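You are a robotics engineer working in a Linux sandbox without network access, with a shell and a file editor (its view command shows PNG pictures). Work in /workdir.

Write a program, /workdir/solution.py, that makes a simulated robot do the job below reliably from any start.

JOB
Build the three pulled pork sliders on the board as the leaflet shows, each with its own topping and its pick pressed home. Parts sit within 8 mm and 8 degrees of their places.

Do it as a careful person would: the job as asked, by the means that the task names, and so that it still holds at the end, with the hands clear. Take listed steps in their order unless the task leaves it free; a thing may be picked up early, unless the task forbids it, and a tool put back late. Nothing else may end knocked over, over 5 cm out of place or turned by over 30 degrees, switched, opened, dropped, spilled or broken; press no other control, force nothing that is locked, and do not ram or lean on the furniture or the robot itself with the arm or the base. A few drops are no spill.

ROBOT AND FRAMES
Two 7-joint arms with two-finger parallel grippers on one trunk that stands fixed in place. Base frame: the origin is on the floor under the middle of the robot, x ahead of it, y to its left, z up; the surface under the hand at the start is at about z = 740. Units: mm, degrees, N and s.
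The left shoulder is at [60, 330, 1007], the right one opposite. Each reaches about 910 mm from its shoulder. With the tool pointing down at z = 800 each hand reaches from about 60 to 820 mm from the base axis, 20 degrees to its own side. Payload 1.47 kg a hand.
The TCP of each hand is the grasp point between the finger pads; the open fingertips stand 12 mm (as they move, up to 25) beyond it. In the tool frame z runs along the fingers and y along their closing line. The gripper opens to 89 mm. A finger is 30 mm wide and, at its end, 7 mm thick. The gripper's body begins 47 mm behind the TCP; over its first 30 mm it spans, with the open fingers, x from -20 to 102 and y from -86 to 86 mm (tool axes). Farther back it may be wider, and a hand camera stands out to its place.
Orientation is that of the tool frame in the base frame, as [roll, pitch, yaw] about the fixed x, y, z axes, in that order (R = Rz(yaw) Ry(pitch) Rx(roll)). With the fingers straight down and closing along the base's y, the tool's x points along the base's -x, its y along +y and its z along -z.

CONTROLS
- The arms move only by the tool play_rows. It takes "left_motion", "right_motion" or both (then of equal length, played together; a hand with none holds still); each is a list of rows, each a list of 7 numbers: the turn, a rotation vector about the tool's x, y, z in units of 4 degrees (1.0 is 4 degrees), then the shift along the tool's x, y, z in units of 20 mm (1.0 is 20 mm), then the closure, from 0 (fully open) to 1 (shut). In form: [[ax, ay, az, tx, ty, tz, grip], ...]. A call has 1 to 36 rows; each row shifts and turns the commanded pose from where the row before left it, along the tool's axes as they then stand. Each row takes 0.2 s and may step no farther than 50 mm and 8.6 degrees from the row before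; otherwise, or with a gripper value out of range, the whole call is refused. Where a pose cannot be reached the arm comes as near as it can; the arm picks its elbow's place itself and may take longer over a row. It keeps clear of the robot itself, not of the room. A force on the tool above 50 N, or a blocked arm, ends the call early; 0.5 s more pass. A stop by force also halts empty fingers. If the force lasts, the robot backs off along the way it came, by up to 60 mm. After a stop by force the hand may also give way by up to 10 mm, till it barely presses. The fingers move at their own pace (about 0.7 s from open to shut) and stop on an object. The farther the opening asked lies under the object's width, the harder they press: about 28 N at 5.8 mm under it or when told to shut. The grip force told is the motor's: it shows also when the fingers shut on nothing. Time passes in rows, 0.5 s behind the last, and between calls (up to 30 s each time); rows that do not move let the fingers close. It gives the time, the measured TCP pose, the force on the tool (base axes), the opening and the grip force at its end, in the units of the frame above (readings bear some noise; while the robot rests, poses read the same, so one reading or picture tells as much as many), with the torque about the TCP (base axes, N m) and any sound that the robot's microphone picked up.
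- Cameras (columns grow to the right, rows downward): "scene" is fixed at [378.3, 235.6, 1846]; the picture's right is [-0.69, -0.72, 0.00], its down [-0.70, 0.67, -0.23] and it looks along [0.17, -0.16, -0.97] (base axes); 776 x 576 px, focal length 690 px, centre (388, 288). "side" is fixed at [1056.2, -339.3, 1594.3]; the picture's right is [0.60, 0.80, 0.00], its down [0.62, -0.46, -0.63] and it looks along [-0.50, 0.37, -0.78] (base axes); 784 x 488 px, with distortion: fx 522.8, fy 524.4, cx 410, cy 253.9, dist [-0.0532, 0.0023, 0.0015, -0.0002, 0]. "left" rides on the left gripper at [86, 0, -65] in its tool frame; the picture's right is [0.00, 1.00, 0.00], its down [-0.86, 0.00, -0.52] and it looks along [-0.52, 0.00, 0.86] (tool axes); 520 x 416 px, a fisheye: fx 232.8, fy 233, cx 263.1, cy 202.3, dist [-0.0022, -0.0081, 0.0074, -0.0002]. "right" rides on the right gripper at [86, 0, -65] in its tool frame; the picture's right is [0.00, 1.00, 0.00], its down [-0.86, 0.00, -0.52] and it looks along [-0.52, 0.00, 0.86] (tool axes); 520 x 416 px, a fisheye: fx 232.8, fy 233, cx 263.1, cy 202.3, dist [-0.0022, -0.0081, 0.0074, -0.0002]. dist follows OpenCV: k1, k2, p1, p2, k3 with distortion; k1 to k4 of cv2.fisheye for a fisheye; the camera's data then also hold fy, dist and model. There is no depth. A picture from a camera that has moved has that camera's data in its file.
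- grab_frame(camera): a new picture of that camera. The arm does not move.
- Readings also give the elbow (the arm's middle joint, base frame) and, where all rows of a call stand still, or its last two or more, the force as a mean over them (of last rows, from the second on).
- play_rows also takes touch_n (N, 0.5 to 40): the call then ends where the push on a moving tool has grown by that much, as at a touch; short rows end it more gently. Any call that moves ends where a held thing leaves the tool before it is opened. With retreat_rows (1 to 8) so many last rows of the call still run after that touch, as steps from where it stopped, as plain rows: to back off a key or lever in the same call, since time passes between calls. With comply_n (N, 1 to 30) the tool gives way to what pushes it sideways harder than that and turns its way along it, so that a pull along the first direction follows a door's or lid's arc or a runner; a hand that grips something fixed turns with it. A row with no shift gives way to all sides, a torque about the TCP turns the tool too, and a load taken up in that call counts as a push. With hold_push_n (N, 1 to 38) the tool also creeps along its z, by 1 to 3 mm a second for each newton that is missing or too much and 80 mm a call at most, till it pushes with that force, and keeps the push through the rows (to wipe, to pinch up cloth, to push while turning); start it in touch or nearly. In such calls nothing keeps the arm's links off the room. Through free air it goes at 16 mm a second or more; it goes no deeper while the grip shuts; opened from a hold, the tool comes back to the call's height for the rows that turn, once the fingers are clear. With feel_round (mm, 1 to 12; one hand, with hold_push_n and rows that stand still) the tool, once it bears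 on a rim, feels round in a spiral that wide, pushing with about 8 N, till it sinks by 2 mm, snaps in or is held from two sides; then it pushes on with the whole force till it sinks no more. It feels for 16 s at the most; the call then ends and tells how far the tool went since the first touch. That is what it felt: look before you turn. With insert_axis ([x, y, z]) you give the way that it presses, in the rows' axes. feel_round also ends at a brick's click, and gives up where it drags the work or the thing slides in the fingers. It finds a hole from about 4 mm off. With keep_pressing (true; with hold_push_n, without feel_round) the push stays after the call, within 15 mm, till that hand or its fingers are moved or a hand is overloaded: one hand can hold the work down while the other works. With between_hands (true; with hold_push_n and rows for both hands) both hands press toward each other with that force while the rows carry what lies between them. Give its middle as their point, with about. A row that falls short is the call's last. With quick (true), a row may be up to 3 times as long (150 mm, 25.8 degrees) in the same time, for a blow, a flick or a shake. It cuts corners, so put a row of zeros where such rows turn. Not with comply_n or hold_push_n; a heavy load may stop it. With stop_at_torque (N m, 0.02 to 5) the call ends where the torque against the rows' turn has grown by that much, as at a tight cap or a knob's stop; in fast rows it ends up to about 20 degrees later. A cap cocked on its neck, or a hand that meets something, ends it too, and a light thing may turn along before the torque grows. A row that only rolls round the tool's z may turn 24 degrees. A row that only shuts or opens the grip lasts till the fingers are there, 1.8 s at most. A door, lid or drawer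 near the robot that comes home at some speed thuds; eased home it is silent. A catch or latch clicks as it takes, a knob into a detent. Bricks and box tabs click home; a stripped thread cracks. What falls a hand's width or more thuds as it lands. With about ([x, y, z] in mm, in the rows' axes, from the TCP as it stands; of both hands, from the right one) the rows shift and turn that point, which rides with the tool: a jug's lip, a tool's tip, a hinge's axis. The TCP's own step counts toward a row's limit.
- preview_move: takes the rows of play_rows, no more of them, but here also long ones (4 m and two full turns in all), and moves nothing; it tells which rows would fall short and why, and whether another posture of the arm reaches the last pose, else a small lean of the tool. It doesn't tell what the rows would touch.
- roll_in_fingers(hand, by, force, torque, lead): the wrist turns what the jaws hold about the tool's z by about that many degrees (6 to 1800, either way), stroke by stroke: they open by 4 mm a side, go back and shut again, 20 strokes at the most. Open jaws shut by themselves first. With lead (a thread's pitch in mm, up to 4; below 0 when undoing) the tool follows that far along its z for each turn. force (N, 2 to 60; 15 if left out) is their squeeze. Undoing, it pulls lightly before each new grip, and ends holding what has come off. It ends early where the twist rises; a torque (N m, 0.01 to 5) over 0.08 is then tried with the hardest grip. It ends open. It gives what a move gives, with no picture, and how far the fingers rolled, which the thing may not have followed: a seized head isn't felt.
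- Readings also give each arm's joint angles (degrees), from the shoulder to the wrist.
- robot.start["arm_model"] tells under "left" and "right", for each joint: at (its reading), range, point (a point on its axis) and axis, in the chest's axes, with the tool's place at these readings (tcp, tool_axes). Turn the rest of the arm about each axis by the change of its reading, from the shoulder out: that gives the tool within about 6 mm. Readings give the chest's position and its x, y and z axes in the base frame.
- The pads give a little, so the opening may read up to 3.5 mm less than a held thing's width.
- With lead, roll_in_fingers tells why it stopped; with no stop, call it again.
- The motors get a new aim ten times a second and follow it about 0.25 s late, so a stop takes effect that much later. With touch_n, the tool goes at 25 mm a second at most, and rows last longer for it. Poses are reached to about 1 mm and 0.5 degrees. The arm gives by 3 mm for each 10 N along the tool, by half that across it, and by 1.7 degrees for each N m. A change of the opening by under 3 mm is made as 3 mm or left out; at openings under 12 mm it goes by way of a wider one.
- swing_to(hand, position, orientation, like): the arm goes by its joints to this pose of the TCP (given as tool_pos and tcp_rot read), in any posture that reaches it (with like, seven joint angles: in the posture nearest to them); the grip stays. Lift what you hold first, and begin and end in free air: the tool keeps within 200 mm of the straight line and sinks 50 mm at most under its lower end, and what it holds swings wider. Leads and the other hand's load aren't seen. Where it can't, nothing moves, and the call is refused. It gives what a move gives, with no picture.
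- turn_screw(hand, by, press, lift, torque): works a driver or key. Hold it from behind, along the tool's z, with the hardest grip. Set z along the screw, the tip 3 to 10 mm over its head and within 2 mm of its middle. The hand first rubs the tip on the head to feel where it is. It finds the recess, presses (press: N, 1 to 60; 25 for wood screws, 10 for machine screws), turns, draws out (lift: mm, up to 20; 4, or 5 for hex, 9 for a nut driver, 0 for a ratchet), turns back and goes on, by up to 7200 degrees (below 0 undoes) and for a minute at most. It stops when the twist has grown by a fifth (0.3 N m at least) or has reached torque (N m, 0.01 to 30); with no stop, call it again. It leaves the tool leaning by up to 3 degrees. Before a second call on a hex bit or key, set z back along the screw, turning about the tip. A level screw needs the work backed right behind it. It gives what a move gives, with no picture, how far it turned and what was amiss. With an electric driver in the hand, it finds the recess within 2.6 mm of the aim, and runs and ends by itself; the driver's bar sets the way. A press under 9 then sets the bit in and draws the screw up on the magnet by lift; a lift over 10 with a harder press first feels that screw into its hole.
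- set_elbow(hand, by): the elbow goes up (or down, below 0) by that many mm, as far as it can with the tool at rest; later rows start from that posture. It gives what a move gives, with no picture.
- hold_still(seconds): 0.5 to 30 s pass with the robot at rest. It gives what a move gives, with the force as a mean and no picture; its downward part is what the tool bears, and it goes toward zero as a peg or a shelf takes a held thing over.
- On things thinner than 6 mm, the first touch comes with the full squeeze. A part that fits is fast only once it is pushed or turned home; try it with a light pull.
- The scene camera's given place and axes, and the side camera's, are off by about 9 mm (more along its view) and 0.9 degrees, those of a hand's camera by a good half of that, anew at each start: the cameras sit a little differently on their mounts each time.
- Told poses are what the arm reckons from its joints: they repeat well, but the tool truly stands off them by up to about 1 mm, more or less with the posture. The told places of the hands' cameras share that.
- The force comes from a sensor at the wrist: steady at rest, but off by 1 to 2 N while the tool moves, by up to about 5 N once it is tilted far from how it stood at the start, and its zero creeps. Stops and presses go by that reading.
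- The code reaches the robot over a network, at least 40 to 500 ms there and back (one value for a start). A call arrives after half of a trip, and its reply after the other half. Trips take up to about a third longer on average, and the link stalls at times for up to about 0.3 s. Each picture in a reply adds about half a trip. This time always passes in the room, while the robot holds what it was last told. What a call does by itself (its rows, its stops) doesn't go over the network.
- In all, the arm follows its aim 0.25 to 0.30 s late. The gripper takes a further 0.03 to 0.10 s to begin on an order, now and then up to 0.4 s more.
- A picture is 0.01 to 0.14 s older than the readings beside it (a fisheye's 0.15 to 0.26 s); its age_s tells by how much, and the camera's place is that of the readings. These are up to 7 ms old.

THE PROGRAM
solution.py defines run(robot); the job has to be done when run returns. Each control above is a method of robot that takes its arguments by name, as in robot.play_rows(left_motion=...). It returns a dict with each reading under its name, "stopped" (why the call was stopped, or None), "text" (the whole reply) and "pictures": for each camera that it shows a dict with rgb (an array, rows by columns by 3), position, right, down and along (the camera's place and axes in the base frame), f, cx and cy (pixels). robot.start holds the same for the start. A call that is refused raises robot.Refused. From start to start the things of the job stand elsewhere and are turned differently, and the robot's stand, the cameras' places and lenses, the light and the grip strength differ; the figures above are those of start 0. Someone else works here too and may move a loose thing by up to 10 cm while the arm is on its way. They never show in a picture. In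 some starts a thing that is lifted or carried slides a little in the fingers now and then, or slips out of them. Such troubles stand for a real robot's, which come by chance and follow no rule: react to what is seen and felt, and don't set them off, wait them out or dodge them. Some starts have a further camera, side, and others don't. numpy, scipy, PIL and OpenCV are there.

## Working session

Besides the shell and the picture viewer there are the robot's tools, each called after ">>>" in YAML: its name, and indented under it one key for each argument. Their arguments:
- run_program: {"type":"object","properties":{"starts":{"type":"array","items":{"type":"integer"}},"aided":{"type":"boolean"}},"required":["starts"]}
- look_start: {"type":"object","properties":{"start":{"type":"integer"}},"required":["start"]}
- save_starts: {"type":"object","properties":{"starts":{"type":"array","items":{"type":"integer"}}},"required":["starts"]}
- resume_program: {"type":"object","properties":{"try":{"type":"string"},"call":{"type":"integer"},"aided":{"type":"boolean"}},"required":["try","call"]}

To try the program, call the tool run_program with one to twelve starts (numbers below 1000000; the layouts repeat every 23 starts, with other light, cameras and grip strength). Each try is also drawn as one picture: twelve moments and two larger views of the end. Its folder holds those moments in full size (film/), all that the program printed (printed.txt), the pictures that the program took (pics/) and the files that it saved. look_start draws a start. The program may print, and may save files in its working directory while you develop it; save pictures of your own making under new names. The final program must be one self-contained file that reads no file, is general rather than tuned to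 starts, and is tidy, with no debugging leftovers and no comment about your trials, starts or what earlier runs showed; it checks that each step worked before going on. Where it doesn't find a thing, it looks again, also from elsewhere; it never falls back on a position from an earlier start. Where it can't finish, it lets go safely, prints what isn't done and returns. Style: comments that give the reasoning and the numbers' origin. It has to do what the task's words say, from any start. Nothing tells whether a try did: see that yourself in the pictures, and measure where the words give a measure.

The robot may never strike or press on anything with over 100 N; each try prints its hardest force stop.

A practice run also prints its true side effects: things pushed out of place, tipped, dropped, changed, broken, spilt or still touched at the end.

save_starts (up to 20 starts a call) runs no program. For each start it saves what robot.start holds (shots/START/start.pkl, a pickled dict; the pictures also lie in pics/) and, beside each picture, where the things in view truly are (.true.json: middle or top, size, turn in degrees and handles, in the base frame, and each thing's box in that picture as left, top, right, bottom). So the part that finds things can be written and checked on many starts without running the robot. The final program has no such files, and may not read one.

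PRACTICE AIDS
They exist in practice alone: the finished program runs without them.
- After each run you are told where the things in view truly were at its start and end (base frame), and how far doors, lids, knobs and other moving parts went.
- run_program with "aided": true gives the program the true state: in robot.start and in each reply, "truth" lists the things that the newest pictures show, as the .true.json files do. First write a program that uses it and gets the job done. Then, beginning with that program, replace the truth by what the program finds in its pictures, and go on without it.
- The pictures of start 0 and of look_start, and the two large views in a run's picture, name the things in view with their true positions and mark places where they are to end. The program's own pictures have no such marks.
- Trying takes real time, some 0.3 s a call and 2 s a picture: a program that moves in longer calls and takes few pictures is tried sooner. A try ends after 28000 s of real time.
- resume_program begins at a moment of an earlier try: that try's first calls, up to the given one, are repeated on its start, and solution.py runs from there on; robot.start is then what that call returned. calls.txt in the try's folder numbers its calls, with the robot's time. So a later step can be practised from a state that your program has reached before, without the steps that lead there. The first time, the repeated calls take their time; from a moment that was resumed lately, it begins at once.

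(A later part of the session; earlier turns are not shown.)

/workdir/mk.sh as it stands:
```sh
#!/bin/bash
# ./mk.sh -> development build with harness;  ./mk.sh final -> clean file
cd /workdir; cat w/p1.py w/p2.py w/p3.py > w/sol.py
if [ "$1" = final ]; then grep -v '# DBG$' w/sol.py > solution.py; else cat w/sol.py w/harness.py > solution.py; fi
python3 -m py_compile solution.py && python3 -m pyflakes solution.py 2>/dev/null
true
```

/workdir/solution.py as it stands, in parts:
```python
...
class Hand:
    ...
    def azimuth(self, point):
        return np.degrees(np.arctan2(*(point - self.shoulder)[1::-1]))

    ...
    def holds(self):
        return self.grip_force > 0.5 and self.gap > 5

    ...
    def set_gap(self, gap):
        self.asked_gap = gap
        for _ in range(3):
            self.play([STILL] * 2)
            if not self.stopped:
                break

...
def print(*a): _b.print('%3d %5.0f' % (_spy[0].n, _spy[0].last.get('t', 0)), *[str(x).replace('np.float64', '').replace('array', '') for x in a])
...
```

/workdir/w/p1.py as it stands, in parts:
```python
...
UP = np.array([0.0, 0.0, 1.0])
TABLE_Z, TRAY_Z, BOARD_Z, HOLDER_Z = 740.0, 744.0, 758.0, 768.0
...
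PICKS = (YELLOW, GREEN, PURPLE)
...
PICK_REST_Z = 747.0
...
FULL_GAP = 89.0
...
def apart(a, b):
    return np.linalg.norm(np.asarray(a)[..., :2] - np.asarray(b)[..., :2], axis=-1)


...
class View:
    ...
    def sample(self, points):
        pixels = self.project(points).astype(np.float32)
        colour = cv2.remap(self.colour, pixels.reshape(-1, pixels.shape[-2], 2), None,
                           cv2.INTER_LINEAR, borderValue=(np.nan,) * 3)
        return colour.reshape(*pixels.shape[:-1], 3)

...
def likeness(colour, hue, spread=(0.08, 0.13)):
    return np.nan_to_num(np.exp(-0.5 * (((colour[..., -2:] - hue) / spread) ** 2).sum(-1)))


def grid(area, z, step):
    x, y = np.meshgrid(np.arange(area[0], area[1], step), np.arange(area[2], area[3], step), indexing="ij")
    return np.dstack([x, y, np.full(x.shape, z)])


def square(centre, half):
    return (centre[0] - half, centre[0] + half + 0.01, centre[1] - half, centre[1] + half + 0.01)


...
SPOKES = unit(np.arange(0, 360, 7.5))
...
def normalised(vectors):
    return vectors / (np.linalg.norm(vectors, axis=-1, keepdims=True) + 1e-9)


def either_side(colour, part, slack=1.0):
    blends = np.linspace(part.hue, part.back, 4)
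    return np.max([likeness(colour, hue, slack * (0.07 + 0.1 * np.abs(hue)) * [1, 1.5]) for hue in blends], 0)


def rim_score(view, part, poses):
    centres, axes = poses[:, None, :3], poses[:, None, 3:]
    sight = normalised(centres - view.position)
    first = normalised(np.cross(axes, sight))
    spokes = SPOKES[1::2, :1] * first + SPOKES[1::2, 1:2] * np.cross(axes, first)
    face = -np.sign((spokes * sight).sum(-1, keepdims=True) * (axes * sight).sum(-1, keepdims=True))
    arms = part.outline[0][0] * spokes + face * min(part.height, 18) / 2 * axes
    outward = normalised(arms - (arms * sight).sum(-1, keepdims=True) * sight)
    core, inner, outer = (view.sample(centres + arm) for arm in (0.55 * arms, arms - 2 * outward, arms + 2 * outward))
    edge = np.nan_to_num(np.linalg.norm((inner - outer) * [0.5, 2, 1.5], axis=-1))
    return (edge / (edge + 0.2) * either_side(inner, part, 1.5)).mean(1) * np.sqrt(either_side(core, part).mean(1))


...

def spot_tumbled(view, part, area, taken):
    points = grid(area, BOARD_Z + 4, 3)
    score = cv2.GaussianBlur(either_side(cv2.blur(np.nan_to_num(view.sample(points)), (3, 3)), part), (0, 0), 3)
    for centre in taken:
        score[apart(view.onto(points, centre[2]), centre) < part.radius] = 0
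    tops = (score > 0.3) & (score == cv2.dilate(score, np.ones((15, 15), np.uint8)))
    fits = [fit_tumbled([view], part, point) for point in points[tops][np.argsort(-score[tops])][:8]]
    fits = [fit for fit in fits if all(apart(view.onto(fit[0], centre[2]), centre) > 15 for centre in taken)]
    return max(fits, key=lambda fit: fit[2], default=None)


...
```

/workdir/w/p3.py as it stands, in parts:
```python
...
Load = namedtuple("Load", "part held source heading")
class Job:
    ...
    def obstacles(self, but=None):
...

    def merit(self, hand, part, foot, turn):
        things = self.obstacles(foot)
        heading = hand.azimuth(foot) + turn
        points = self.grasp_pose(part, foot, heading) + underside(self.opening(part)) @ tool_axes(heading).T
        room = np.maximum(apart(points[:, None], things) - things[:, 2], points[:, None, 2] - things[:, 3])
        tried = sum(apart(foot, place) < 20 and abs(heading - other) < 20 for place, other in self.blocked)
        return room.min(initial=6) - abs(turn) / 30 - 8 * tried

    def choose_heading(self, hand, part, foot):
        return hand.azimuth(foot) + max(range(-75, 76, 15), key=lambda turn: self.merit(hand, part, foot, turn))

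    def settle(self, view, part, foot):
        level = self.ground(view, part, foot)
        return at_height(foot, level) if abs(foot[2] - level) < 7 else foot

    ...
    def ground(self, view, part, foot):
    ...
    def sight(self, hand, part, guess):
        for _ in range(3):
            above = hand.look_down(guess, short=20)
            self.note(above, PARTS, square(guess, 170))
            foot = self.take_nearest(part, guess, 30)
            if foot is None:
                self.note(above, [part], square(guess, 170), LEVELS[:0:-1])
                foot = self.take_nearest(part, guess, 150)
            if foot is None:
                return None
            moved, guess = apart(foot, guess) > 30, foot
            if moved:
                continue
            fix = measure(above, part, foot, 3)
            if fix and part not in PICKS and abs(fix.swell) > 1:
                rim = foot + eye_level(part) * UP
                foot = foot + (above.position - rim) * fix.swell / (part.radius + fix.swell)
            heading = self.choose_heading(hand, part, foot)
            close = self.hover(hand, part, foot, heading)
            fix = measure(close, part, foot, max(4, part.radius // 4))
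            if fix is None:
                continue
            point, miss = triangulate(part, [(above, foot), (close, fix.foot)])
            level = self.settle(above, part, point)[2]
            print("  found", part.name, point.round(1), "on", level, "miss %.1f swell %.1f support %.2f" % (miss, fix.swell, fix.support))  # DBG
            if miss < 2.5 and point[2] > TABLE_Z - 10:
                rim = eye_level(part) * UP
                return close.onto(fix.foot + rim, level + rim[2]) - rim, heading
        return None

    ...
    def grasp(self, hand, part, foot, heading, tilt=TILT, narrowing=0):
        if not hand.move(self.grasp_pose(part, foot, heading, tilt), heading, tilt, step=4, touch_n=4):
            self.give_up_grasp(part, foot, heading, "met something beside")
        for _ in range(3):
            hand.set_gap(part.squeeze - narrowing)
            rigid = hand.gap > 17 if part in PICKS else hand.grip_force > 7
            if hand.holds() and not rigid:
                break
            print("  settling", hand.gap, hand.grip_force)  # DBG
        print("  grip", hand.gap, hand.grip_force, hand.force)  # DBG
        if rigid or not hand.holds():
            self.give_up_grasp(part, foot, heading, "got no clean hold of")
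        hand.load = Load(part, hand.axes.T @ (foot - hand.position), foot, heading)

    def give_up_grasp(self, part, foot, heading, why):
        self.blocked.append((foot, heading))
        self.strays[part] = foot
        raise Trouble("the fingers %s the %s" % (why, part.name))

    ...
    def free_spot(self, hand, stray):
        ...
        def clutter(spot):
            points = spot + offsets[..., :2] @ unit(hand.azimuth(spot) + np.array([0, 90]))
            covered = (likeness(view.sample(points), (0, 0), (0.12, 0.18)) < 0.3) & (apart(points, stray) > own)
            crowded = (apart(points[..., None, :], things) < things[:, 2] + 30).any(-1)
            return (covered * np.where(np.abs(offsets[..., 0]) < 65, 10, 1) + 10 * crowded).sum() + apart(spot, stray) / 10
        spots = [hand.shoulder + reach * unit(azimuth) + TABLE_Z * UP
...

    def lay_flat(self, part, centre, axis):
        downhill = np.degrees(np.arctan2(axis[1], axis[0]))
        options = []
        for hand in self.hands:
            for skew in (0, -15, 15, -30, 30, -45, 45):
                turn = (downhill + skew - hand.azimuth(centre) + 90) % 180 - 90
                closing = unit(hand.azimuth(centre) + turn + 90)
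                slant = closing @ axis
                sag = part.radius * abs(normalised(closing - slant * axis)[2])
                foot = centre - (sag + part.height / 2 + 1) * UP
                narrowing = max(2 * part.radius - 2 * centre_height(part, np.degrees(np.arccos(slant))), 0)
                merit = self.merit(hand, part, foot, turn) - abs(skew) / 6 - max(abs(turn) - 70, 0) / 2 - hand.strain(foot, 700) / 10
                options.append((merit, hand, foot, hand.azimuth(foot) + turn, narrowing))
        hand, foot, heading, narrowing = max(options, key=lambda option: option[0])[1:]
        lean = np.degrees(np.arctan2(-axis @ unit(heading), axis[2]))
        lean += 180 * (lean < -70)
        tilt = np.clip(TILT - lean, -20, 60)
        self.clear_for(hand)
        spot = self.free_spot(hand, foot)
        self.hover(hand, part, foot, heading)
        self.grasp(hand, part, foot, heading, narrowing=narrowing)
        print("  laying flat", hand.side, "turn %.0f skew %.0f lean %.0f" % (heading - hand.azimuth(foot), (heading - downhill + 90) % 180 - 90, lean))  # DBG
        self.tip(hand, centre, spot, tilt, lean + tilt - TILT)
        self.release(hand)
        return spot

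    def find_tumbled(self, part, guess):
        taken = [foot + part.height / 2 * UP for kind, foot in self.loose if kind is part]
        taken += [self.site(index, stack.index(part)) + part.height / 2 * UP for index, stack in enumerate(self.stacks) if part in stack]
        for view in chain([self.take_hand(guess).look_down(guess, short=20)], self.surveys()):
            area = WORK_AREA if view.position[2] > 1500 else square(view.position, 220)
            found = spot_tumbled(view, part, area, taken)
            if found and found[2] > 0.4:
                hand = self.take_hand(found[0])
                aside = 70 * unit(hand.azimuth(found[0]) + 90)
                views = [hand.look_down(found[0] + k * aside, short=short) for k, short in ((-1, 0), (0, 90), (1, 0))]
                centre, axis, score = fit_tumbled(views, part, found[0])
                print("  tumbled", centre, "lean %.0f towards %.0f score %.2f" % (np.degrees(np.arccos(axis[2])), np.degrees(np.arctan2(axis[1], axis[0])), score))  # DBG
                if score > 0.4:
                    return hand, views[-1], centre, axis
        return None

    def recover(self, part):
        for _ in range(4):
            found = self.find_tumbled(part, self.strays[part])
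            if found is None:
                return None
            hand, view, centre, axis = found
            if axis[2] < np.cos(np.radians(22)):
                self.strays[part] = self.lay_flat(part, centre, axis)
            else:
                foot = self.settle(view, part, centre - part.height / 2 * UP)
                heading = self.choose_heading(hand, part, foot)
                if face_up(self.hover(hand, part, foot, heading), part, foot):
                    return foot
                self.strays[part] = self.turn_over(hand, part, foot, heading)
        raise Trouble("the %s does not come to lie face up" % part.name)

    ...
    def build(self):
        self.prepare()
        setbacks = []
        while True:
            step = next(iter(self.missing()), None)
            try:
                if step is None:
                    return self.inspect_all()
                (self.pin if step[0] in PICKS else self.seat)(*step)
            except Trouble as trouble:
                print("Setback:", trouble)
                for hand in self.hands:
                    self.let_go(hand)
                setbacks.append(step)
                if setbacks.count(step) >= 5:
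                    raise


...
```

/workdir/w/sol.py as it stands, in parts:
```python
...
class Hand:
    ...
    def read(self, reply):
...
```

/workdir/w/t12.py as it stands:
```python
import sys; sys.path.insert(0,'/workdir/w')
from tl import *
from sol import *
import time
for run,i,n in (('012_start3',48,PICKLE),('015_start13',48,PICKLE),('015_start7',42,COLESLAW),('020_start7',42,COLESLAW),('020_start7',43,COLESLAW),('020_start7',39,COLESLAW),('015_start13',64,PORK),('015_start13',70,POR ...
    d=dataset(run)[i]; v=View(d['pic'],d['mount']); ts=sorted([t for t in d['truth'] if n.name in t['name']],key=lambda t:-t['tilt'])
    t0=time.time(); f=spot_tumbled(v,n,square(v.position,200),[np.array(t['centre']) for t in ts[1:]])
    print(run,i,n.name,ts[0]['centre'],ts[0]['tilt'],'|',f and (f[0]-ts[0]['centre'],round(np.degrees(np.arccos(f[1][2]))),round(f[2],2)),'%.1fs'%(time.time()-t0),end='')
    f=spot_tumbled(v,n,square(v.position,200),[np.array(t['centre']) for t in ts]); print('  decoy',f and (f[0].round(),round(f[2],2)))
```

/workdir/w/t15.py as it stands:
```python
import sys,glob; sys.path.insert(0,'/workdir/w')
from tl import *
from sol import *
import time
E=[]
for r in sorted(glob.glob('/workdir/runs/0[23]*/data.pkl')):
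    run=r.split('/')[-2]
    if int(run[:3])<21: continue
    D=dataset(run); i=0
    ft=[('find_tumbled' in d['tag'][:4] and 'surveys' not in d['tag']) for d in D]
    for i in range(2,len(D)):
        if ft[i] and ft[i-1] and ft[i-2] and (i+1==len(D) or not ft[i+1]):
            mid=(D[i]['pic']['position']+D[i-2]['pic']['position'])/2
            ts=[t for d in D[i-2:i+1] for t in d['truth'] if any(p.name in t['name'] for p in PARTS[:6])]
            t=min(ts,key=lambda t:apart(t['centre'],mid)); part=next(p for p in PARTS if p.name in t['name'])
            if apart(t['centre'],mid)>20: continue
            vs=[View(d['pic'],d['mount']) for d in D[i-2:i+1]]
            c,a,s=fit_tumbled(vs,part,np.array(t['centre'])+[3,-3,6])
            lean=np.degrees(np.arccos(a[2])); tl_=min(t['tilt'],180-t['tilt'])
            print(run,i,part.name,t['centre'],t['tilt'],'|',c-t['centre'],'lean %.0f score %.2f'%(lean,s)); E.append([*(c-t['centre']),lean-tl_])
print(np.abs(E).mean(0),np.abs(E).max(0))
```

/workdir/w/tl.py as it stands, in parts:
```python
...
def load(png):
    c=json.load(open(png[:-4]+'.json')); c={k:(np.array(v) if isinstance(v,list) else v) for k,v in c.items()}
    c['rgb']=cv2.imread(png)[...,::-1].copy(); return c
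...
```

View /workdir/w/a.png

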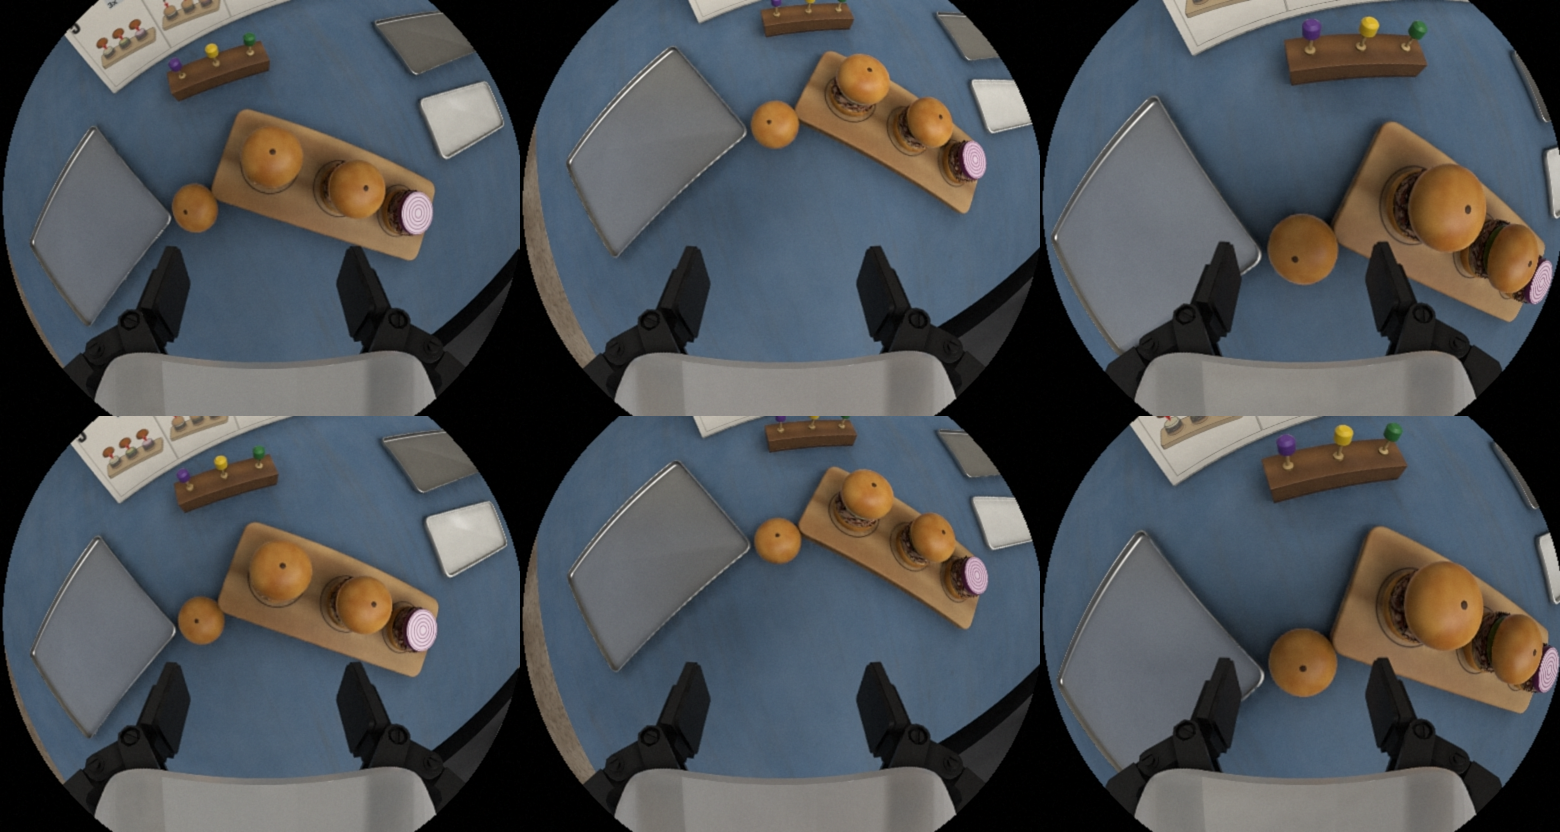

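```bash
cd /workdir && python3 - <<'E'
s=open('w/p1.py').read()
old=s[s.index("def rim_score"):s.index("def spot_tumbled")]
new='''def farthest(part, axes, directions):
    radii, heights = (np.array(part.outline) - [0, part.height / 2]).T
    along = (axes * directions).sum(-1, keepdims=True)
    ring = (heights * along + radii * np.sqrt(1.0001 - along ** 2)).argmax(-1)[..., None]
    return heights[ring] * axes + radii[ring] * normalised(directions - along * axes)


def rim_score(view, part, poses):
    centres, axes = poses[:, None, :3], poses[:, None, 3:]
    distance = np.linalg.norm(centres - view.position, axis=-1, keepdims=True)
    sight = (centres - view.position) / distance
    first = normalised(np.cross(axes, sight))
    squash = 0.25 + 0.75 * np.abs((axes * sight).sum(-1, keepdims=True))
    outward = normalised(squash * SPOKES[1::2, :1] * first + SPOKES[1::2, 1:2] * np.cross(sight, first))
    arms = farthest(part, axes, normalised(outward - sight * part.radius / distance))
    core, inner, outer = (view.sample(centres + arm) for arm in (0.55 * arms, arms - 2 * outward, arms + 2 * outward))
    edge = np.nan_to_num(np.linalg.norm((inner - outer) * [0.5, 2, 1.5], axis=-1))
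    return (edge / (edge + 0.2) * either_side(inner, part, 1.5)).mean(1) * np.sqrt(either_side(core, part).mean(1))


def fit_tumbled(views, part, centre):
    random = np.random.default_rng(0)
    poses = np.array([[*centre, *UP], [*centre, *-UP]])
    for spread in np.geomspace(1, 0.04, 12):
        trials = random.choice(poses, 1200) + spread * random.normal(size=(1200, 6)) * np.repeat([12, 0.7], 3)
        trials[:, 3:] = normalised(trials[:, 3:])
        trials[:, 2] = np.maximum(trials[:, 2], TABLE_Z - 2 - farthest(part, trials[:, 3:], -UP)[:, 2])
        trials = np.vstack([poses, trials])
        score = np.mean([rim_score(view, part, trials) for view in views], 0)
        poses = trials[np.argsort(-score)[:30]]
    return poses[0, :3], poses[0, 3:] * np.sign(poses[0, 5]), score.max()


'''
open('w/p1.py','w').write(s.replace(old,new))
E
./mk.sh; python3 w/t15.py; python3 w/t12.py
```

```text
027_start12 7 coleslaw [547.0, 31.0, 757.0] 34 | [-0.8 -0.9  2.7] lean 42 score 0.63
027_start12 13 coleslaw [547.0, 31.0, 757.0] 33 | [-0.6 -0.9  0.8] lean 40 score 0.63
027_start12 19 coleslaw [587.0, -437.0, 745.0] 0 | [-1.  -0.7  1.1] lean 8 score 0.70
028_start17 11 coleslaw [564.0, 33.0, 758.0] 145 | [-0.   0.6  0.2] lean 38 score 0.66
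028_start17 17 coleslaw [355.0, -110.0, 745.0] 180 | [0.2 0.1 1.5] lean 7 score 0.70
028_start17 24 coleslaw [476.0, 593.0, 745.0] 180 | [-0.5 -0.6  0.7] lean 6 score 0.70
028_start17 31 coleslaw [354.0, -106.0, 745.0] 180 | [-0.4  0.1  1.1] lean 6 score 0.70
028_start17 38 coleslaw [477.0, 591.0, 745.0] 180 | [-0.1 -0.3  0.7] lean 6 score 0.70
028_start17 59 pickle [487.0, 71.0, 781.0] 118 | [-0.2 -0.2 -0.4] lean 62 score 0.79
028_start17 65 pickle [487.0, 71.0, 781.0] 119 | [-0.1 -0.3  0.1] lean 63 score 0.78
028_start17 71 pickle [487.0, 70.0, 781.0] 119 | [ 0.3  0.5 -1.6] lean 61 score 0.78
028_start17 84 coleslaw [545.0, 136.0, 797.0] 180 | [-0.4 -0.6  1.1] lean 14 score 0.69
028_start17 91 coleslaw [527.0, 622.0, 745.0] 0 | [-0.4 -0.4  1.2] lean 6 score 0.71
028_start17 111 onion [520.0, 7.0, 782.0] 64 | [-0.1 -0.5  0.3] lean 64 score 0.66
028_start17 117 onion [352.0, -108.0, 745.0] 0 | [0.3 0.7 5.1] lean 18 score 0.65
030_start17 11 coleslaw [563.0, 34.0, 759.0] 142 | [-0.6 -0.1 -0.7] lean 40 score 0.66
030_start17 17 coleslaw [355.0, -109.0, 745.0] 180 | [0.  0.7 0.6] lean 6 score 0.69
030_start17 24 coleslaw [381.0, -148.0, 745.0] 0 | [ 0.3 -0.1  0.9] lean 7 score 0.64
030_start17 33 pickle [484.0, 79.0, 781.0] 116 | [-0.5 -0.9 -0.7] lean 64 score 0.78
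030_start17 39 pickle [358.0, 110.0, 745.0] 180 | [-0.3  0.4 -1.1] lean 2 score 0.58
030_start17 46 pickle [383.0, 146.0, 745.0] 0 | [ 0.6  0.2 -1.1] lean 2 score 0.64
030_start17 67 onion [435.0, 194.0, 745.0] 180 | [ 0.4 -0.  -0.5] lean 4 score 0.77
030_start17 73 onion [435.0, 194.0, 745.0] 180 | [ 0.5  0.4 -1.7] lean 1 score 0.77
030_start17 79 onion [433.0, 195.0, 745.0] 180 | [ 0.1 -0.1  0.3] lean 5 score 0.76
030_start17 94 pickle [403.0, 143.0, 745.0] 0 | [ 0.4  0.7 -0.4] lean 4 score 0.70
030_start17 100 onion [434.0, 195.0, 745.0] 180 | [-0.1  0.5 -0.3] lean 4 score 0.77
031_start7 53 onion [511.0, -166.0, 752.0] 17 | [ 0.2  1.2 -0.2] lean 18 score 0.67
031_start7 59 onion [516.0, 533.0, 745.0] 0 | [-0.1  0.1  2. ] lean 10 score 0.72
036_start30 62 bun top [589.0, 172.0, 761.0] 18 | [-1.1  1.  -0.7] lean 25 score 0.73
036_start30 68 bun top [590.0, 171.0, 753.0] 0 | [-0.1 -1.1  0.9] lean 9 score 0.71
036_start30 74 bun top [590.0, 171.0, 753.0] 0 | [-0.3 -1.9  1. ] lean 10 score 0.71
036_start30 80 bun top [535.0, 539.0, 753.0] 0 | [ 0.2 -0.1  0.6] lean 9 score 0.68
036_start30 86 bun top [535.0, 539.0, 753.0] 0 | [ 0.1 -0.6  2. ] lean 12 score 0.67
[0.3 0.5 1.  5.7] [ 1.1  1.9  5.1 17.5]
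012_start3 48 pickle [449.0, -102.0, 745.0] 180 | (array([-1. ,  0.2, -2. ]), 0, np.float64(0.72)) 0.6s  decoy None
015_start13 48 pickle [473.0, 41.0, 779.0] 53 | (array([1.5, 0.9, 6.7]), 57, np.float64(0.66)) 0.4s  decoy None
015_start7 42 coleslaw [607.0, -75.0, 745.0] 180 | (array([-0.3,  1.1,  0.6]), 6, np.float64(0.72)) 2.8s  decoy (array([ 524., -167.,  794.]), np.float64(0.26))
020_start7 42 coleslaw [566.0, -60.0, 758.0] 39 | (array([ 1. , -0.7, -0.2]), 41, np.float64(0.63)) 2.4s  decoy (array([ 519., -190.,  769.]), np.float64(0.25))
020_start7 43 coleslaw [566.0, -60.0, 758.0] 39 | (array([ 0.8, -0.3, -0.3]), 41, np.float64(0.63)) 3.2s  decoy (array([ 513., -235.,  763.]), np.float64(0.25))
020_start7 39 coleslaw [574.0, -206.0, 758.0] 6 | (array([1. , 1.6, 6.2]), 19, np.float64(0.66)) 2.5s  decoy (array([ 523., -400.,  762.]), np.float64(0.32))
015_start13 64 pulled pork [405.0, 123.0, 760.0] 27 | (array([3.2, 0.8, 7.3]), 47, np.float64(0.65)) 2.2s  decoy (array([614., 128., 764.]), np.float64(0.46))
015_start13 70 pulled pork [504.0, 167.0, 761.0] 30 | (array([ 1.8, -2. ,  5.2]), 85, np.float64(0.65)) 2.5s  decoy (array([615., 126., 765.]), np.float64(0.47))
025_start12 5 pulled pork [541.0, -434.0, 766.0] 90 | (array([-0.1,  0.3, -1.3]), 90, np.float64(0.54)) 2.8s  decoy (array([ 440., -583.,  796.]), np.float64(0.43))
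026_start12 4 pulled pork [454.0, -415.0, 749.0] 180 | (array([ 0.7, -0.2,  3. ]), 7, np.float64(0.71)) 2.4s  decoy (array([ 601., -646.,  795.]), np.float64(0.38))
023_start12 17 onion [457.0, -418.0, 745.0] 180 | (array([-1.8,  0.1,  6. ]), 18, np.float64(0.84)) 1.0s  decoy (array([ 281., -259.,  764.]), np.float64(0.36))
020_start15 39 coleslaw [536.0, -226.0, 754.0] 13 | (array([0.7, 1.9, 4.4]), 22, np.float64(0.6)) 3.2s  decoy (array([ 654., -351.,  790.]), np.float64(0.27))
024_start12 20 bun bottom [462.0, 405.0, 748.0] 180 | (array([-0.8,  0.2,  2.6]), 10, np.float64(0.84)) 2.1s  decoy (array([450., 610., 749.]), np.float64(0.8))
024_start12 11 bun top [454.0, 613.0, 753.0] 180 | (array([-0.3,  0.2, 17.9]), 4, np.float64(0.75)) 1.1s  decoy (array([567., 395., 757.]), np.float64(0.37))
```

```bash
cd /workdir && python3 - <<'E'
s=open('w/p3.py').read()
def rep(a,b):
    global s
    assert s.count(a)==1,(a,s.count(a)); s=s.replace(a,b)
rep('''    def merit(self, hand, part, foot, turn):
        things = self.obstacles(foot)
''','''    def neighbours(self, part, foot, view=None):
        things = self.obstacles(foot)
        if view is None or self.ground(view, part, foot) != TABLE_Z and foot[2] in (TRAY_Z, PICK_REST_Z):
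            return things
        points = grid(square(foot, 60), TRAY_Z + 6, 4).reshape(-1, 3)
        points = points[covered(view, points) & (apart(points, foot) > part.radius + 5)]
        return np.vstack([things, [(x, y, 3, BOARD_Z - 5) for x, y, _ in points] or things[:0]])

    def merit(self, hand, part, foot, turn, things):
''')
rep('''    def choose_heading(self, hand, part, foot):
        return hand.azimuth(foot) + max(range(-75, 76, 15), key=lambda turn: self.merit(hand, part, foot, turn))
''','''    def choose_heading(self, hand, part, foot, view=None):
        things = self.neighbours(part, foot, view)
        return hand.azimuth(foot) + max(range(-75, 76, 15), key=lambda turn: self.merit(hand, part, foot, turn, things))
''')
rep('''        if view is None or self.ground(view, part, foot) != TABLE_Z and foot[2] in (TRAY_Z, PICK_REST_Z):
''','''        if view is None or self.ground(view, part, foot) != TABLE_Z:
''')
rep('''            heading = self.choose_heading(hand, part, foot)
            close =''','''            heading = self.choose_heading(hand, part, self.settle(above, part, foot), above)
            close =''')
rep('''            covered = (likeness(view.sample(points), (0, 0), (0.12, 0.18)) < 0.3) & (apart(points, stray) > own)
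''','''            taken = covered(view, points) & (apart(points, stray) > own)
''')
rep("return (covered * np.where","return (taken * np.where")
rep("    def lay_flat(self, part, centre, axis):\n","    def lay_flat(self, view, part, centre, axis):\n")
rep("        options = []\n        for hand in self.hands:\n            for skew","        things = self.neighbours(part, centre, view)\n        options = []\n        for hand in self.hands:\n            for skew")
rep("self.merit(hand, part, foot, turn) - abs(skew)","self.merit(hand, part, foot, turn, things) - abs(skew)")
rep("if found and found[2] > 0.4:","if found and found[2] > 0.45:")
rep("((-1, 0), (0, 90), (1, 0))]","((-1, 0), (0, 90), (1, 0), (0, 15))]")
rep("                if score > 0.4:","                if score > 0.48:")
rep('''            if axis[2] < np.cos(np.radians(22)):
                self.strays[part] = self.lay_flat(part, centre, axis)
            else:
                foot = self.settle(view, part, centre - part.height / 2 * UP)
                heading = self.choose_heading(hand, part, foot)
''','''            foot = centre - part.height / 2 * UP
            raised = foot[2] > self.ground(view, part, foot) + 4
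            if axis[2] < np.cos(np.radians(12 if raised else 25)):
                self.strays[part] = self.lay_flat(view, part, centre, axis)
            else:
                foot = self.settle(view, part, foot)
                heading = self.choose_heading(hand, part, foot, view)
''')
old=s[s.index("        for _ in range(3):\n            hand.set_gap(part.squeeze - narrowing)"):s.index("        hand.load = Load(part, hand.axes.T")]
rep(old,'''        for extra in (0, 0, 0, 3):
            hand.set_gap(part.squeeze - narrowing - extra)
            rigid = hand.gap > 17 if part in PICKS else hand.grip_force > 8
            if hand.holds() and hand.grip_force > 1.1 and not rigid:
                break
            print("  settling", hand.gap, hand.grip_force)  # DBG
        else:
            self.give_up_grasp(part, foot, heading, "got no clean hold of")
        print("  grip", hand.gap, hand.grip_force, hand.force)  # DBG
''')
rep("        for extra in (0, 0, 0, 3):\n            hand.set_gap(part.squeeze - narrowing - extra)\n","        rigid = False\n        for extra in (0, 0, 0, 3):\n            hand.set_gap(part.squeeze - narrowing - (0 if rigid or part in PICKS else extra))\n")
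rep("setbacks.count(step) >= 5","setbacks.count(step) >= 7")
open('w/p3.py','w').write(s)
s=open('w/p1.py').read()
rep("def grid(area","def covered(view, points):\n    return likeness(view.sample(points), (0, 0), (0.12, 0.18)) < 0.3\n\n\ndef grid(area")
open('w/p1.py','w').write(s)
E
cat > w/slip.py <<'E'

# ---- development only: let parts fall on the way to the board
import random as _random
_rng = _random.Random(); _done = set(); _present = Job.present; _play = Hand.play; _arm = []
def _present2(self, hand, index):
    part = hand.load.part; key = (part.name, index)
    if not _done: _rng.seed(int(self.board[0] * 1000) + SEED); _done.add(0)
    if key not in _done and part in KINDS and _rng.random() < CHANCE: _arm.append(_rng.uniform(*SPAN))
    _done.add(key)
    return _present(self, hand, index)
def _play2(self, steps, **options):
    if not _arm: return _play(self, steps, **options)
    steps = list(steps); cut = max(2, int(_arm.pop() * (len(steps) - 1)))
    rows = [[*map(float, s), 1 - (self.asked_gap + (14 if i >= cut else 0)) / FULL_GAP] for i, s in enumerate(steps[:cut + 2])]
    print('INJECT', self.load.part.name, cut, len(steps))
    self.read(self.robot.play_rows(**{self.side + '_motion': rows}))
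    self.set_gap(self.asked_gap)
Job.present = _present2; Hand.play = _play2
E
cat > slipmk.sh <<'E'
#!/bin/bash
cd /workdir; ./mk.sh; cat w/slip.py >> solution.py; echo "$1" >> solution.py
E
chmod +x slipmk.sh; ./slipmk.sh "SEED=1; KINDS=PARTS[:6]; CHANCE=0.6; SPAN=(0.15,1.0)"
cat > sl.sh <<'E'
#!/bin/bash
for d in runs/$1*; do echo "== $d"; grep -v 'heard: snap' $d/printed.txt | awk '/INJECT/{k=1} /inspect/{k=0} k || /Setback|Stopped|Error|!!|doubt/' | grep -E '!!|INJECT|Setback|again|Stopped|doubt|Error|~ AT|tumbled|laying' | grep -v 'slipped out.*XX' | sed 's/ out of the fingers//; s/\.0//g' | tr -s ' ' | cut -c1-100 | awk '{ $2=""; print }' | head -${2:-200}; done
E
chmod +x sl.sh
```

```text
(no output)
```

>>> run_program:
  starts: [31,32,33]
  aided: true

```text
start 31: the program ran to its end; ended at 978 s after 593 calls; force stops 0; side effects: none; picture: runs/037_start31/film.png
truly, at the start (base frame, mm): slider board middle [505.0, 75.0, 749.0], turned 31.0 degrees; bun bottom middle [540.0, 455.0, 752.0], turned -74.0 degrees; pulled pork portion middle [662.0, -144.0, 753.0], turned -81.0 degrees; coleslaw portion middle [447.0, -207.0, 749.0], turned -61.0 degrees; bun top middle [631.0, 481.0, 757.0], turned -74.0 degrees; bun bottom middle [564.0, 374.0, 752.0], turned -74.0 degrees; pulled pork portion middle [674.0, -228.0, 753.0], turned -81.0 degrees; pickle slice middle [486.0, -275.0, 749.0], turned -61.0 degrees; bun top middle [654.0, 399.0, 757.0], turned -74.0 degrees; bun bottom middle [587.0, 292.0, 752.0], turned -74.0 degrees; pulled pork portion middle [687.0, -312.0, 753.0], turned -81.0 degrees; onion slice middle [409.0, -140.0, 749.0], turned -61.0 degrees; bun top middle [677.0, 318.0, 757.0], turned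 -74.0 degrees; yellow pick middle [733.0, 9.0, 777.0], turned -124.0 degrees; green pick middle [708.0, -28.0, 777.0], turned -124.0 degrees; purple pick middle [758.0, 47.0, 777.0], turned -124.0 degrees
truly, at the end (base frame, mm): slider board middle [505.0, 75.0, 749.0], turned 31.0 degrees; bun bottom middle [428.0, 29.0, 766.0], turned -108.0 degrees; pulled pork portion middle [580.0, 120.0, 783.0], turned -55.0 degrees; coleslaw portion middle [581.0, 119.0, 797.0], turned -37.0 degrees; bun top middle [430.0, 29.0, 815.0], turned -127.0 degrees; bun bottom middle [501.0, 74.0, 766.0], turned -67.0 degrees; pulled pork portion middle [505.0, 74.0, 783.0], turned -5.0 degrees; pickle slice middle [506.0, 74.0, 796.0], turned -25.0 degrees; bun top middle [506.0, 74.0, 814.0], turned -110.0 degrees; bun bottom middle [580.0, 120.0, 766.0], turned -77.0 degrees; pulled pork portion middle [429.0, 28.0, 783.0], turned -35.0 degrees; onion slice middle [430.0, 28.0, 797.0], turned -45.0 degrees; bun top middle [582.0, 118.0, 815.0], turned -79.0 degrees; yellow pick middle [582.0, 118.0, 838.0], turned -110.0 degrees; green pick middle [506.0, 74.0, 837.0], turned -106.0 degrees; purple pick middle [430.0, 29.0, 838.0], turned -140.0 degrees
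                                                                                                                                                                                                                                                                                                                                                                                                                                                                                                                                                                                                                                                                                                                                                                                                                                                                                                                                                                                                                                                                                                                                                                                                                                                                                                                                                                                                                                                                                                                                                                                                                                                                                                                                                                                                                                                                                                                                                                                                                                                                                                                                                                                                                                                                                                                                                                                                                                                                                                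                                                                                                  .

start 32: the program ran to its end; ended at 1367 s after 716 calls; force stops 0; side effects: none; picture: runs/037_start32/film.png
truly, at the start (base frame, mm): slider board middle [656.0, 12.0, 749.0], turned -93.0 degrees; bun bottom middle [589.0, 447.0, 752.0], turned -106.0 degrees; pulled pork portion middle [757.0, -260.0, 753.0], turned -101.0 degrees; coleslaw portion middle [542.0, -308.0, 749.0], turned -87.0 degrees; bun top middle [680.0, 422.0, 757.0], turned -106.0 degrees; bun bottom middle [566.0, 365.0, 752.0], turned -106.0 degrees; pulled pork portion middle [741.0, -343.0, 753.0], turned -101.0 degrees; pickle slice middle [546.0, -385.0, 749.0], turned -87.0 degrees; bun top middle [657.0, 340.0, 757.0], turned -106.0 degrees; bun bottom middle [544.0, 283.0, 752.0], turned -106.0 degrees; pulled pork portion middle [725.0, -427.0, 753.0], turned -101.0 degrees; onion slice middle [537.0, -230.0, 749.0], turned -87.0 degrees; bun top middle [634.0, 258.0, 757.0], turned -106.0 degrees; yellow pick middle [798.0, -113.0, 777.0], turned -76.0 degrees; green pick middle [808.0, -157.0, 777.0], turned -76.0 degrees; purple pick middle [787.0, -70.0, 777.0], turned -76.0 degrees
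truly, at the end (base frame, mm): slider board middle [656.0, 12.0, 749.0], turned -93.0 degrees; bun bottom middle [589.0, 447.0, 752.0], turned -106.0 degrees; pulled pork portion middle [757.0, -260.0, 753.0], turned -101.0 degrees; coleslaw portion middle [542.0, -308.0, 749.0], turned -87.0 degrees; bun top middle [680.0, 422.0, 757.0], turned -106.0 degrees; bun bottom middle [566.0, 365.0, 752.0], turned -106.0 degrees; pulled pork portion middle [741.0, -343.0, 753.0], turned -101.0 degrees; pickle slice middle [546.0, -385.0, 749.0], turned -87.0 degrees; bun top middle [657.0, 340.0, 757.0], turned -106.0 degrees; bun bottom middle [582.0, 203.0, 755.0], turned -119.0 degrees; pulled pork portion middle [725.0, -427.0, 753.0], turned -101.0 degrees; onion slice middle [537.0, -230.0, 749.0], turned -87.0 degrees; bun top middle [483.0, 26.0, 753.0], turned 5.0 degrees; yellow pick middle [798.0, -113.0, 777.0], turned -76.0 degrees; green pick middle [808.0, -157.0, 777.0], turned -76.0 degrees; purple pick middle [787.0, -70.0, 777.0], turned -76.0 degrees
                                                                                                                                                                                                                                                                                                                                                                                                                                                                                                                                                                                                                                                                                                                                                                                                                                                                                                                                                                                                                                                                                                                                                                                                                                                                                                                                                                  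                                                                                                                                                                                                                                                                                                                                                                                                                                                                                                                                                                                                                                                                                                                                                                                                                                                                                                                                                                                                                                                                                                                                                                                                                                .

start 33: the program ran to its end; ended at 1340 s after 685 calls; force stops 0; side effects: none; picture: runs/037_start33/film.png
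truly, at the start (base frame, mm): slider board middle [558.0, 47.0, 749.0], turned 56.0 degrees; bun bottom middle [501.0, 457.0, 752.0], turned -88.0 degrees; pulled pork portion middle [702.0, -194.0, 753.0], turned -85.0 degrees; coleslaw portion middle [520.0, -286.0, 749.0], turned -72.0 degrees; bun top middle [595.0, 460.0, 757.0], turned -88.0 degrees; bun bottom middle [503.0, 372.0, 752.0], turned -88.0 degrees; pulled pork portion middle [710.0, -279.0, 753.0], turned -85.0 degrees; pickle slice middle [544.0, -360.0, 749.0], turned -72.0 degrees; bun top middle [597.0, 375.0, 757.0], turned -88.0 degrees; bun bottom middle [506.0, 287.0, 752.0], turned -88.0 degrees; pulled pork portion middle [718.0, -363.0, 753.0], turned -85.0 degrees; onion slice middle [496.0, -212.0, 749.0], turned -72.0 degrees; bun top middle [600.0, 290.0, 757.0], turned -88.0 degrees; yellow pick middle [783.0, -20.0, 777.0], turned -89.0 degrees; green pick middle [783.0, -65.0, 777.0], turned -89.0 degrees; purple pick middle [782.0, 25.0, 777.0], turned -89.0 degrees
truly, at the end (base frame, mm): slider board middle [562.0, 37.0, 749.0], turned 56.0 degrees; bun bottom middle [501.0, 457.0, 752.0], turned -88.0 degrees; pulled pork portion middle [702.0, -194.0, 753.0], turned -85.0 degrees; coleslaw portion middle [532.0, -585.0, 749.0], turned -86.0 degrees; bun top middle [595.0, 460.0, 757.0], turned -88.0 degrees; bun bottom middle [521.0, 273.0, 752.0], turned -137.0 degrees; pulled pork portion middle [710.0, -279.0, 753.0], turned -85.0 degrees; pickle slice middle [560.0, -625.0, 749.0], turned -47.0 degrees; bun top middle [597.0, 375.0, 757.0], turned -88.0 degrees; bun bottom middle [609.0, 114.0, 766.0], turned -103.0 degrees; pulled pork portion middle [718.0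, -363.0, 753.0], turned -85.0 degrees; onion slice middle [543.0, -537.0, 749.0], turned -85.0 degrees; bun top middle [528.0, -500.0, 761.0], turned -153.0 degrees; yellow pick middle [783.0, -20.0, 777.0], turned -89.0 degrees; green pick middle [783.0, -65.0, 777.0], turned -89.0 degrees; purple pick middle [782.0, 25.0, 777.0], turned -89.0 degrees
                                                                                                                                                                                                                                                                                                                                                                                                                                                                                                                                                                                                                                                                                                                                                                                                                                                                                                                                                                                                                                                                                                                                                                                                                                                                                                                                                                                                                                                                                                                                                                                                                                                                                                                                                                                                                                                                                                                                                                                                                                                                                                                            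                                                                                                                                                                                                                                                                                                                                                                                                                                                                      .
```

```bash
cd /workdir && ./sl.sh 037
```

```text
== runs/037_start31
57  INJECT bun bottom 12 15
60  Setback: the bun bottom slipped
67  ~ AT bun bottom [474, 138, 760] tilt 32 pic 19
75  tumbled [472.7 138.5 763.4] lean 35 towards 123 score 0.71
82  laying flat left turn -32 skew 0 lean 35
92  ~ AT bun bottom [484, 594, 748] tilt 0 pic 26
100  tumbled [484.2 592.6 753.6] lean 10 towards 23 score 0.76
120  ~ AT bun bottom [505, 73, 766] tilt 0 pic 35
127  INJECT bun bottom 19 21
131  Setback: the bun bottom slipped
136  ~ AT bun bottom [387, 91, 758] tilt 28 pic 38
144  tumbled [387.2 90.5 757.4] lean 29 towards 135 score 0.69
151  laying flat left turn -9 skew 0 lean 29
154  Setback: the bun bottom did not get to its place
172  tumbled [384.8 90.4 757.5] lean 27 towards 130 score 0.69
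179  laying flat left turn -13 skew 0 lean 27
197  tumbled [484.2 594.7 749.9] lean 13 towards -52 score 0.75
218  ~ AT bun bottom [429, 28, 766] tilt 0 pic 61
226  INJECT pulled pork 11 13
229  Setback: the pulled pork slipped
236  ~ AT pulled pork portion [542, 61, 777] tilt 23 pic 64
236  ~ AT bun bottom [501, 74, 766] tilt 0 pic 64
244  tumbled [542.1 59. 776. ] lean 23 towards -35 score 0.53
251  laying flat left turn -6 skew 0 lean -23
261  ~ AT pulled pork portion [484, 595, 749] tilt 0 pic 71
269  tumbled [484.4 594.2 746.3] lean 2 towards -41 score 0.72
289  ~ AT pulled pork portion [580, 120, 783] tilt 0 pic 80
297  INJECT pulled pork 11 17
300  Setback: the pulled pork slipped
305  ~ AT pulled pork portion [539, -26, 749] tilt 0 pic 83
313  tumbled [539.1 -26.8 750.6] lean 8 towards 75 score 0.68
333  ~ AT pulled pork portion [505, 74, 783] tilt 0 pic 92
340  INJECT pulled pork 12 22
343  Setback: the pulled pork slipped
348  ~ AT pulled pork portion [527, -89, 749] tilt 0 pic 95
356  tumbled [527.1 -90.2 749.3] lean 5 towards -43 score 0.68
376  ~ AT pulled pork portion [429, 28, 783] tilt 0 pic 104
399  INJECT pickle 2 16
402  Setback: the pickle slipped
407  ~ AT pickle slice [491, -259, 749] tilt 0 pic 111
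415  tumbled [ 491.8 -259.1 748.2] lean 12 towards 76 score 0.77
435  ~ AT pickle slice [505, 74, 797] tilt 0 pic 120
== runs/037_start32
41  INJECT bun bottom 5 10
44  Setback: the bun bottom slipped
49  ~ AT bun bottom [582, 203, 755] tilt 18 pic 15
57  tumbled [634.9 257.8 747.7] lean 8 towards 135 score 0.77
86  ~ AT bun top [479, -23, 753] tilt 180 pic 23
94  tumbled [478.1 -23.6 764.8] lean 23 towards -119 score 0.78
101  laying flat right turn 25 skew 0 lean 23
110  ~ AT bun top [364, 58, 753] tilt 180 pic 30
118  tumbled [364.1 58.8 763.4] lean 21 towards 132 score 0.78
125  laying flat left turn -7 skew 0 lean 21
133  ~ AT bun top [477, 70, 753] tilt 180 pic 37
141  tumbled [476.6 68.3 763.6] lean 14 towards -76 score 0.78
148  laying flat left turn -44 skew 0 lean -14
153  Setback: the bun bottom does not come to lie face up
158  ~ AT bun top [398, -44, 753] tilt 180 pic 44
166  tumbled [396.9 -44.6 763. ] lean 20 towards -130 score 0.78
173  laying flat right turn 10 skew 0 lean 20
183  ~ AT bun top [444, -127, 753] tilt 180 pic 51
191  tumbled [ 443. -127.3 764. ] lean 18 towards -158 score 0.77
198  laying flat right turn -6 skew 0 lean 18
201  Setback: the bun bottom did not get to its place
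215  ~ AT bun top [441, -52, 753] tilt 180 pic 59
223  tumbled [440.9 -52.1 759. ] lean 2 towards -75 score 0.78
253  ~ AT bun top [404, 112, 753] tilt 0 pic 67
261  tumbled [404.9 112.3 747.9] lean 4 towards 0 score 0.79
289  ~ AT bun top [453, -52, 753] tilt 180 pic 75
297  tumbled [452.2 -51.2 763.3] lean 16 towards 162 score 0.79
305  laying flat left turn 27 skew -0 lean 16
313  ~ AT bun top [435, 56, 753] tilt 180 pic 82
321  tumbled [434.4 55.3 759.3] lean 8 towards -62 score 0.79
346  Setback: the bun bottom does not come to lie face up
351  ~ AT bun top [401, -108, 753] tilt 0 pic 90
359  tumbled [ 400.3 -107.9 744.6] lean 1 towards -3 score 0.80
387  ~ AT bun top [482, 25, 753] tilt 180 pic 98
395  tumbled [481.9 24.4 760.8] lean 15 towards -92 score 0.78
405  laying flat right turn 48 skew 0 lean 15
416  ~ AT bun top [366, 61, 753] tilt 180 pic 105
424  tumbled [366.9 61.5 759. ] lean 13 towards -56 score 0.78
431  laying flat left turn -15 skew 0 lean -13
441  ~ AT bun top [478, 108, 753] tilt 180 pic 112
449  tumbled [478.7 106.5 761.5] lean 14 towards -97 score 0.78
457  laying flat right turn 37 skew 0 lean 14
462  Setback: the bun bottom does not come to lie face up
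466  ~ AT bun top [441, -11, 753] tilt 180 pic 119
474  tumbled [440. -9.8 762.2] lean 17 towards 104 score 0.79
482  laying flat left turn -34 skew 0 lean 17
490  ~ AT bun top [453, 83, 753] tilt 180 pic 126
498  tumbled [454.1 83.9 757.7] lean 11 towards -64 score 0.78
529  ~ AT bun top [437, -84, 753] tilt 0 pic 134
537  tumbled [437. -83.7 746.4] lean 1 towards 14 score 0.77
567  ~ AT bun top [428, 77, 753] tilt 180 pic 142
575  tumbled [428.6 76.3 761.3] lean 13 towards -116 score 0.80
583  laying flat right turn 16 skew 0 lean 13
588  Setback: the bun bottom does not come to lie face up
592  ~ AT bun top [417, -30, 753] tilt 180 pic 149
600  tumbled [416.4 -29.4 761.6] lean 15 towards 145 score 0.80
608  laying flat left turn 10 skew 0 lean 15
616  ~ AT bun top [463, 38, 753] tilt 180 pic 156
624  tumbled [463.6 36.8 762.3] lean 20 towards -46 score 0.79
632  laying flat left turn -10 skew 0 lean -20
641  ~ AT bun top [373, -70, 753] tilt 180 pic 163
649  tumbled [373.9 -69.1 755.9] lean 10 towards -147 score 0.79
680  ~ AT bun top [498, -96, 753] tilt 0 pic 171
688  tumbled [498. -95.8 746.2] lean 0 towards 124 score 0.77
713  Setback: the bun bottom does not come to lie face up
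715  Stopped: the bun bottom does not come to lie face up.
== runs/037_start33
57  INJECT bun bottom 6 15
60  Setback: the bun bottom slipped
65  ~ AT bun bottom [524, 261, 756] tilt 11 pic 19
73  tumbled [598.6 289.5 747.4] lean 7 towards 159 score 0.78
100  ~ AT bun top [367, -124, 753] tilt 180 pic 27
108  tumbled [ 365.4 -124.1 764.3] lean 12 towards -91 score 0.79
115  laying flat left turn -35 skew 0 lean -12
126  ~ AT bun top [334, -21, 753] tilt 180 pic 34
134  tumbled [333.1 -20.8 761. ] lean 15 towards 120 score 0.79
142  laying flat left turn -8 skew 0 lean 15
152  ~ AT bun top [481, 593, 753] tilt 180 pic 41
160  tumbled [479.3 592.7 763.7] lean 11 towards 88 score 0.78
184  Setback: the bun bottom does not come to lie face up
188  ~ AT slider board [562, 37, 749] tilt 0 pic 49
188  ~ AT bun bottom [521, 273, 752] tilt 0 pic 49
188  ~ AT bun bottom [609, 114, 766] tilt 0 pic 49
188  ~ AT bun top [372, -131, 753] tilt 0 pic 49
196  tumbled [ 370.3 -130.5 744.2] lean 0 towards -154 score 0.81
224  ~ AT bun top [381, -81, 753] tilt 180 pic 57
232  tumbled [381.2 -80.6 759.5] lean 3 towards -166 score 0.79
262  ~ AT bun top [403, 108, 753] tilt 0 pic 65
270  tumbled [401.6 108.5 745.5] lean 3 towards 53 score 0.80
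306  tumbled [380.9 -79.2 763.1] lean 7 towards 22 score 0.80
328  Setback: the bun bottom did not get to its place
340  ~ AT bun top [368, 64, 753] tilt 180 pic 81
348  tumbled [366.9 63.9 764.3] lean 8 towards -47 score 0.80
377  ~ AT bun top [377, -137, 753] tilt 0 pic 89
385  tumbled [ 375.7 -137.1 749. ] lean 6 towards -70 score 0.80
415  ~ AT bun top [379, -79, 753] tilt 180 pic 97
423  tumbled [379.4 -77.8 764.1] lean 8 towards 24 score 0.81
453  ~ AT bun top [372, 131, 753] tilt 0 pic 105
461  tumbled [370.6 132.5 749.1] lean 6 towards 100 score 0.81
487  Setback: the bun bottom does not come to lie face up
492  ~ AT bun top [399, 104, 753] tilt 180 pic 113
500  tumbled [397.1 104.9 764.2] lean 22 towards 117 score 0.81
507  laying flat left turn -30 skew 0 lean 22
518  ~ AT bun top [346, -34, 753] tilt 180 pic 120
526  tumbled [345.9 -33.2 761.7] lean 14 towards 135 score 0.81
534  laying flat left turn 7 skew 0 lean 14
553  tumbled [480. 593.6 763.2] lean 9 towards 54 score 0.77
582  ~ AT bun top [385, -85, 753] tilt 0 pic 135
590  tumbled [385. -84.6 748.4] lean 5 towards 35 score 0.80
614  Setback: the bun bottom does not come to lie face up
627  tumbled [396.9 102.5 764.3] lean 11 towards -72 score 0.79
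649  Setback: the bun bottom slipped
655  ~ AT bun top [350, -44, 753] tilt 180 pic 151
663  tumbled [350.2 -42.8 763.7] lean 11 towards 24 score 0.79
680  Setback: the fingers met something beside the bun bottom
682  Stopped: the fingers met something beside the bun bottom.
```

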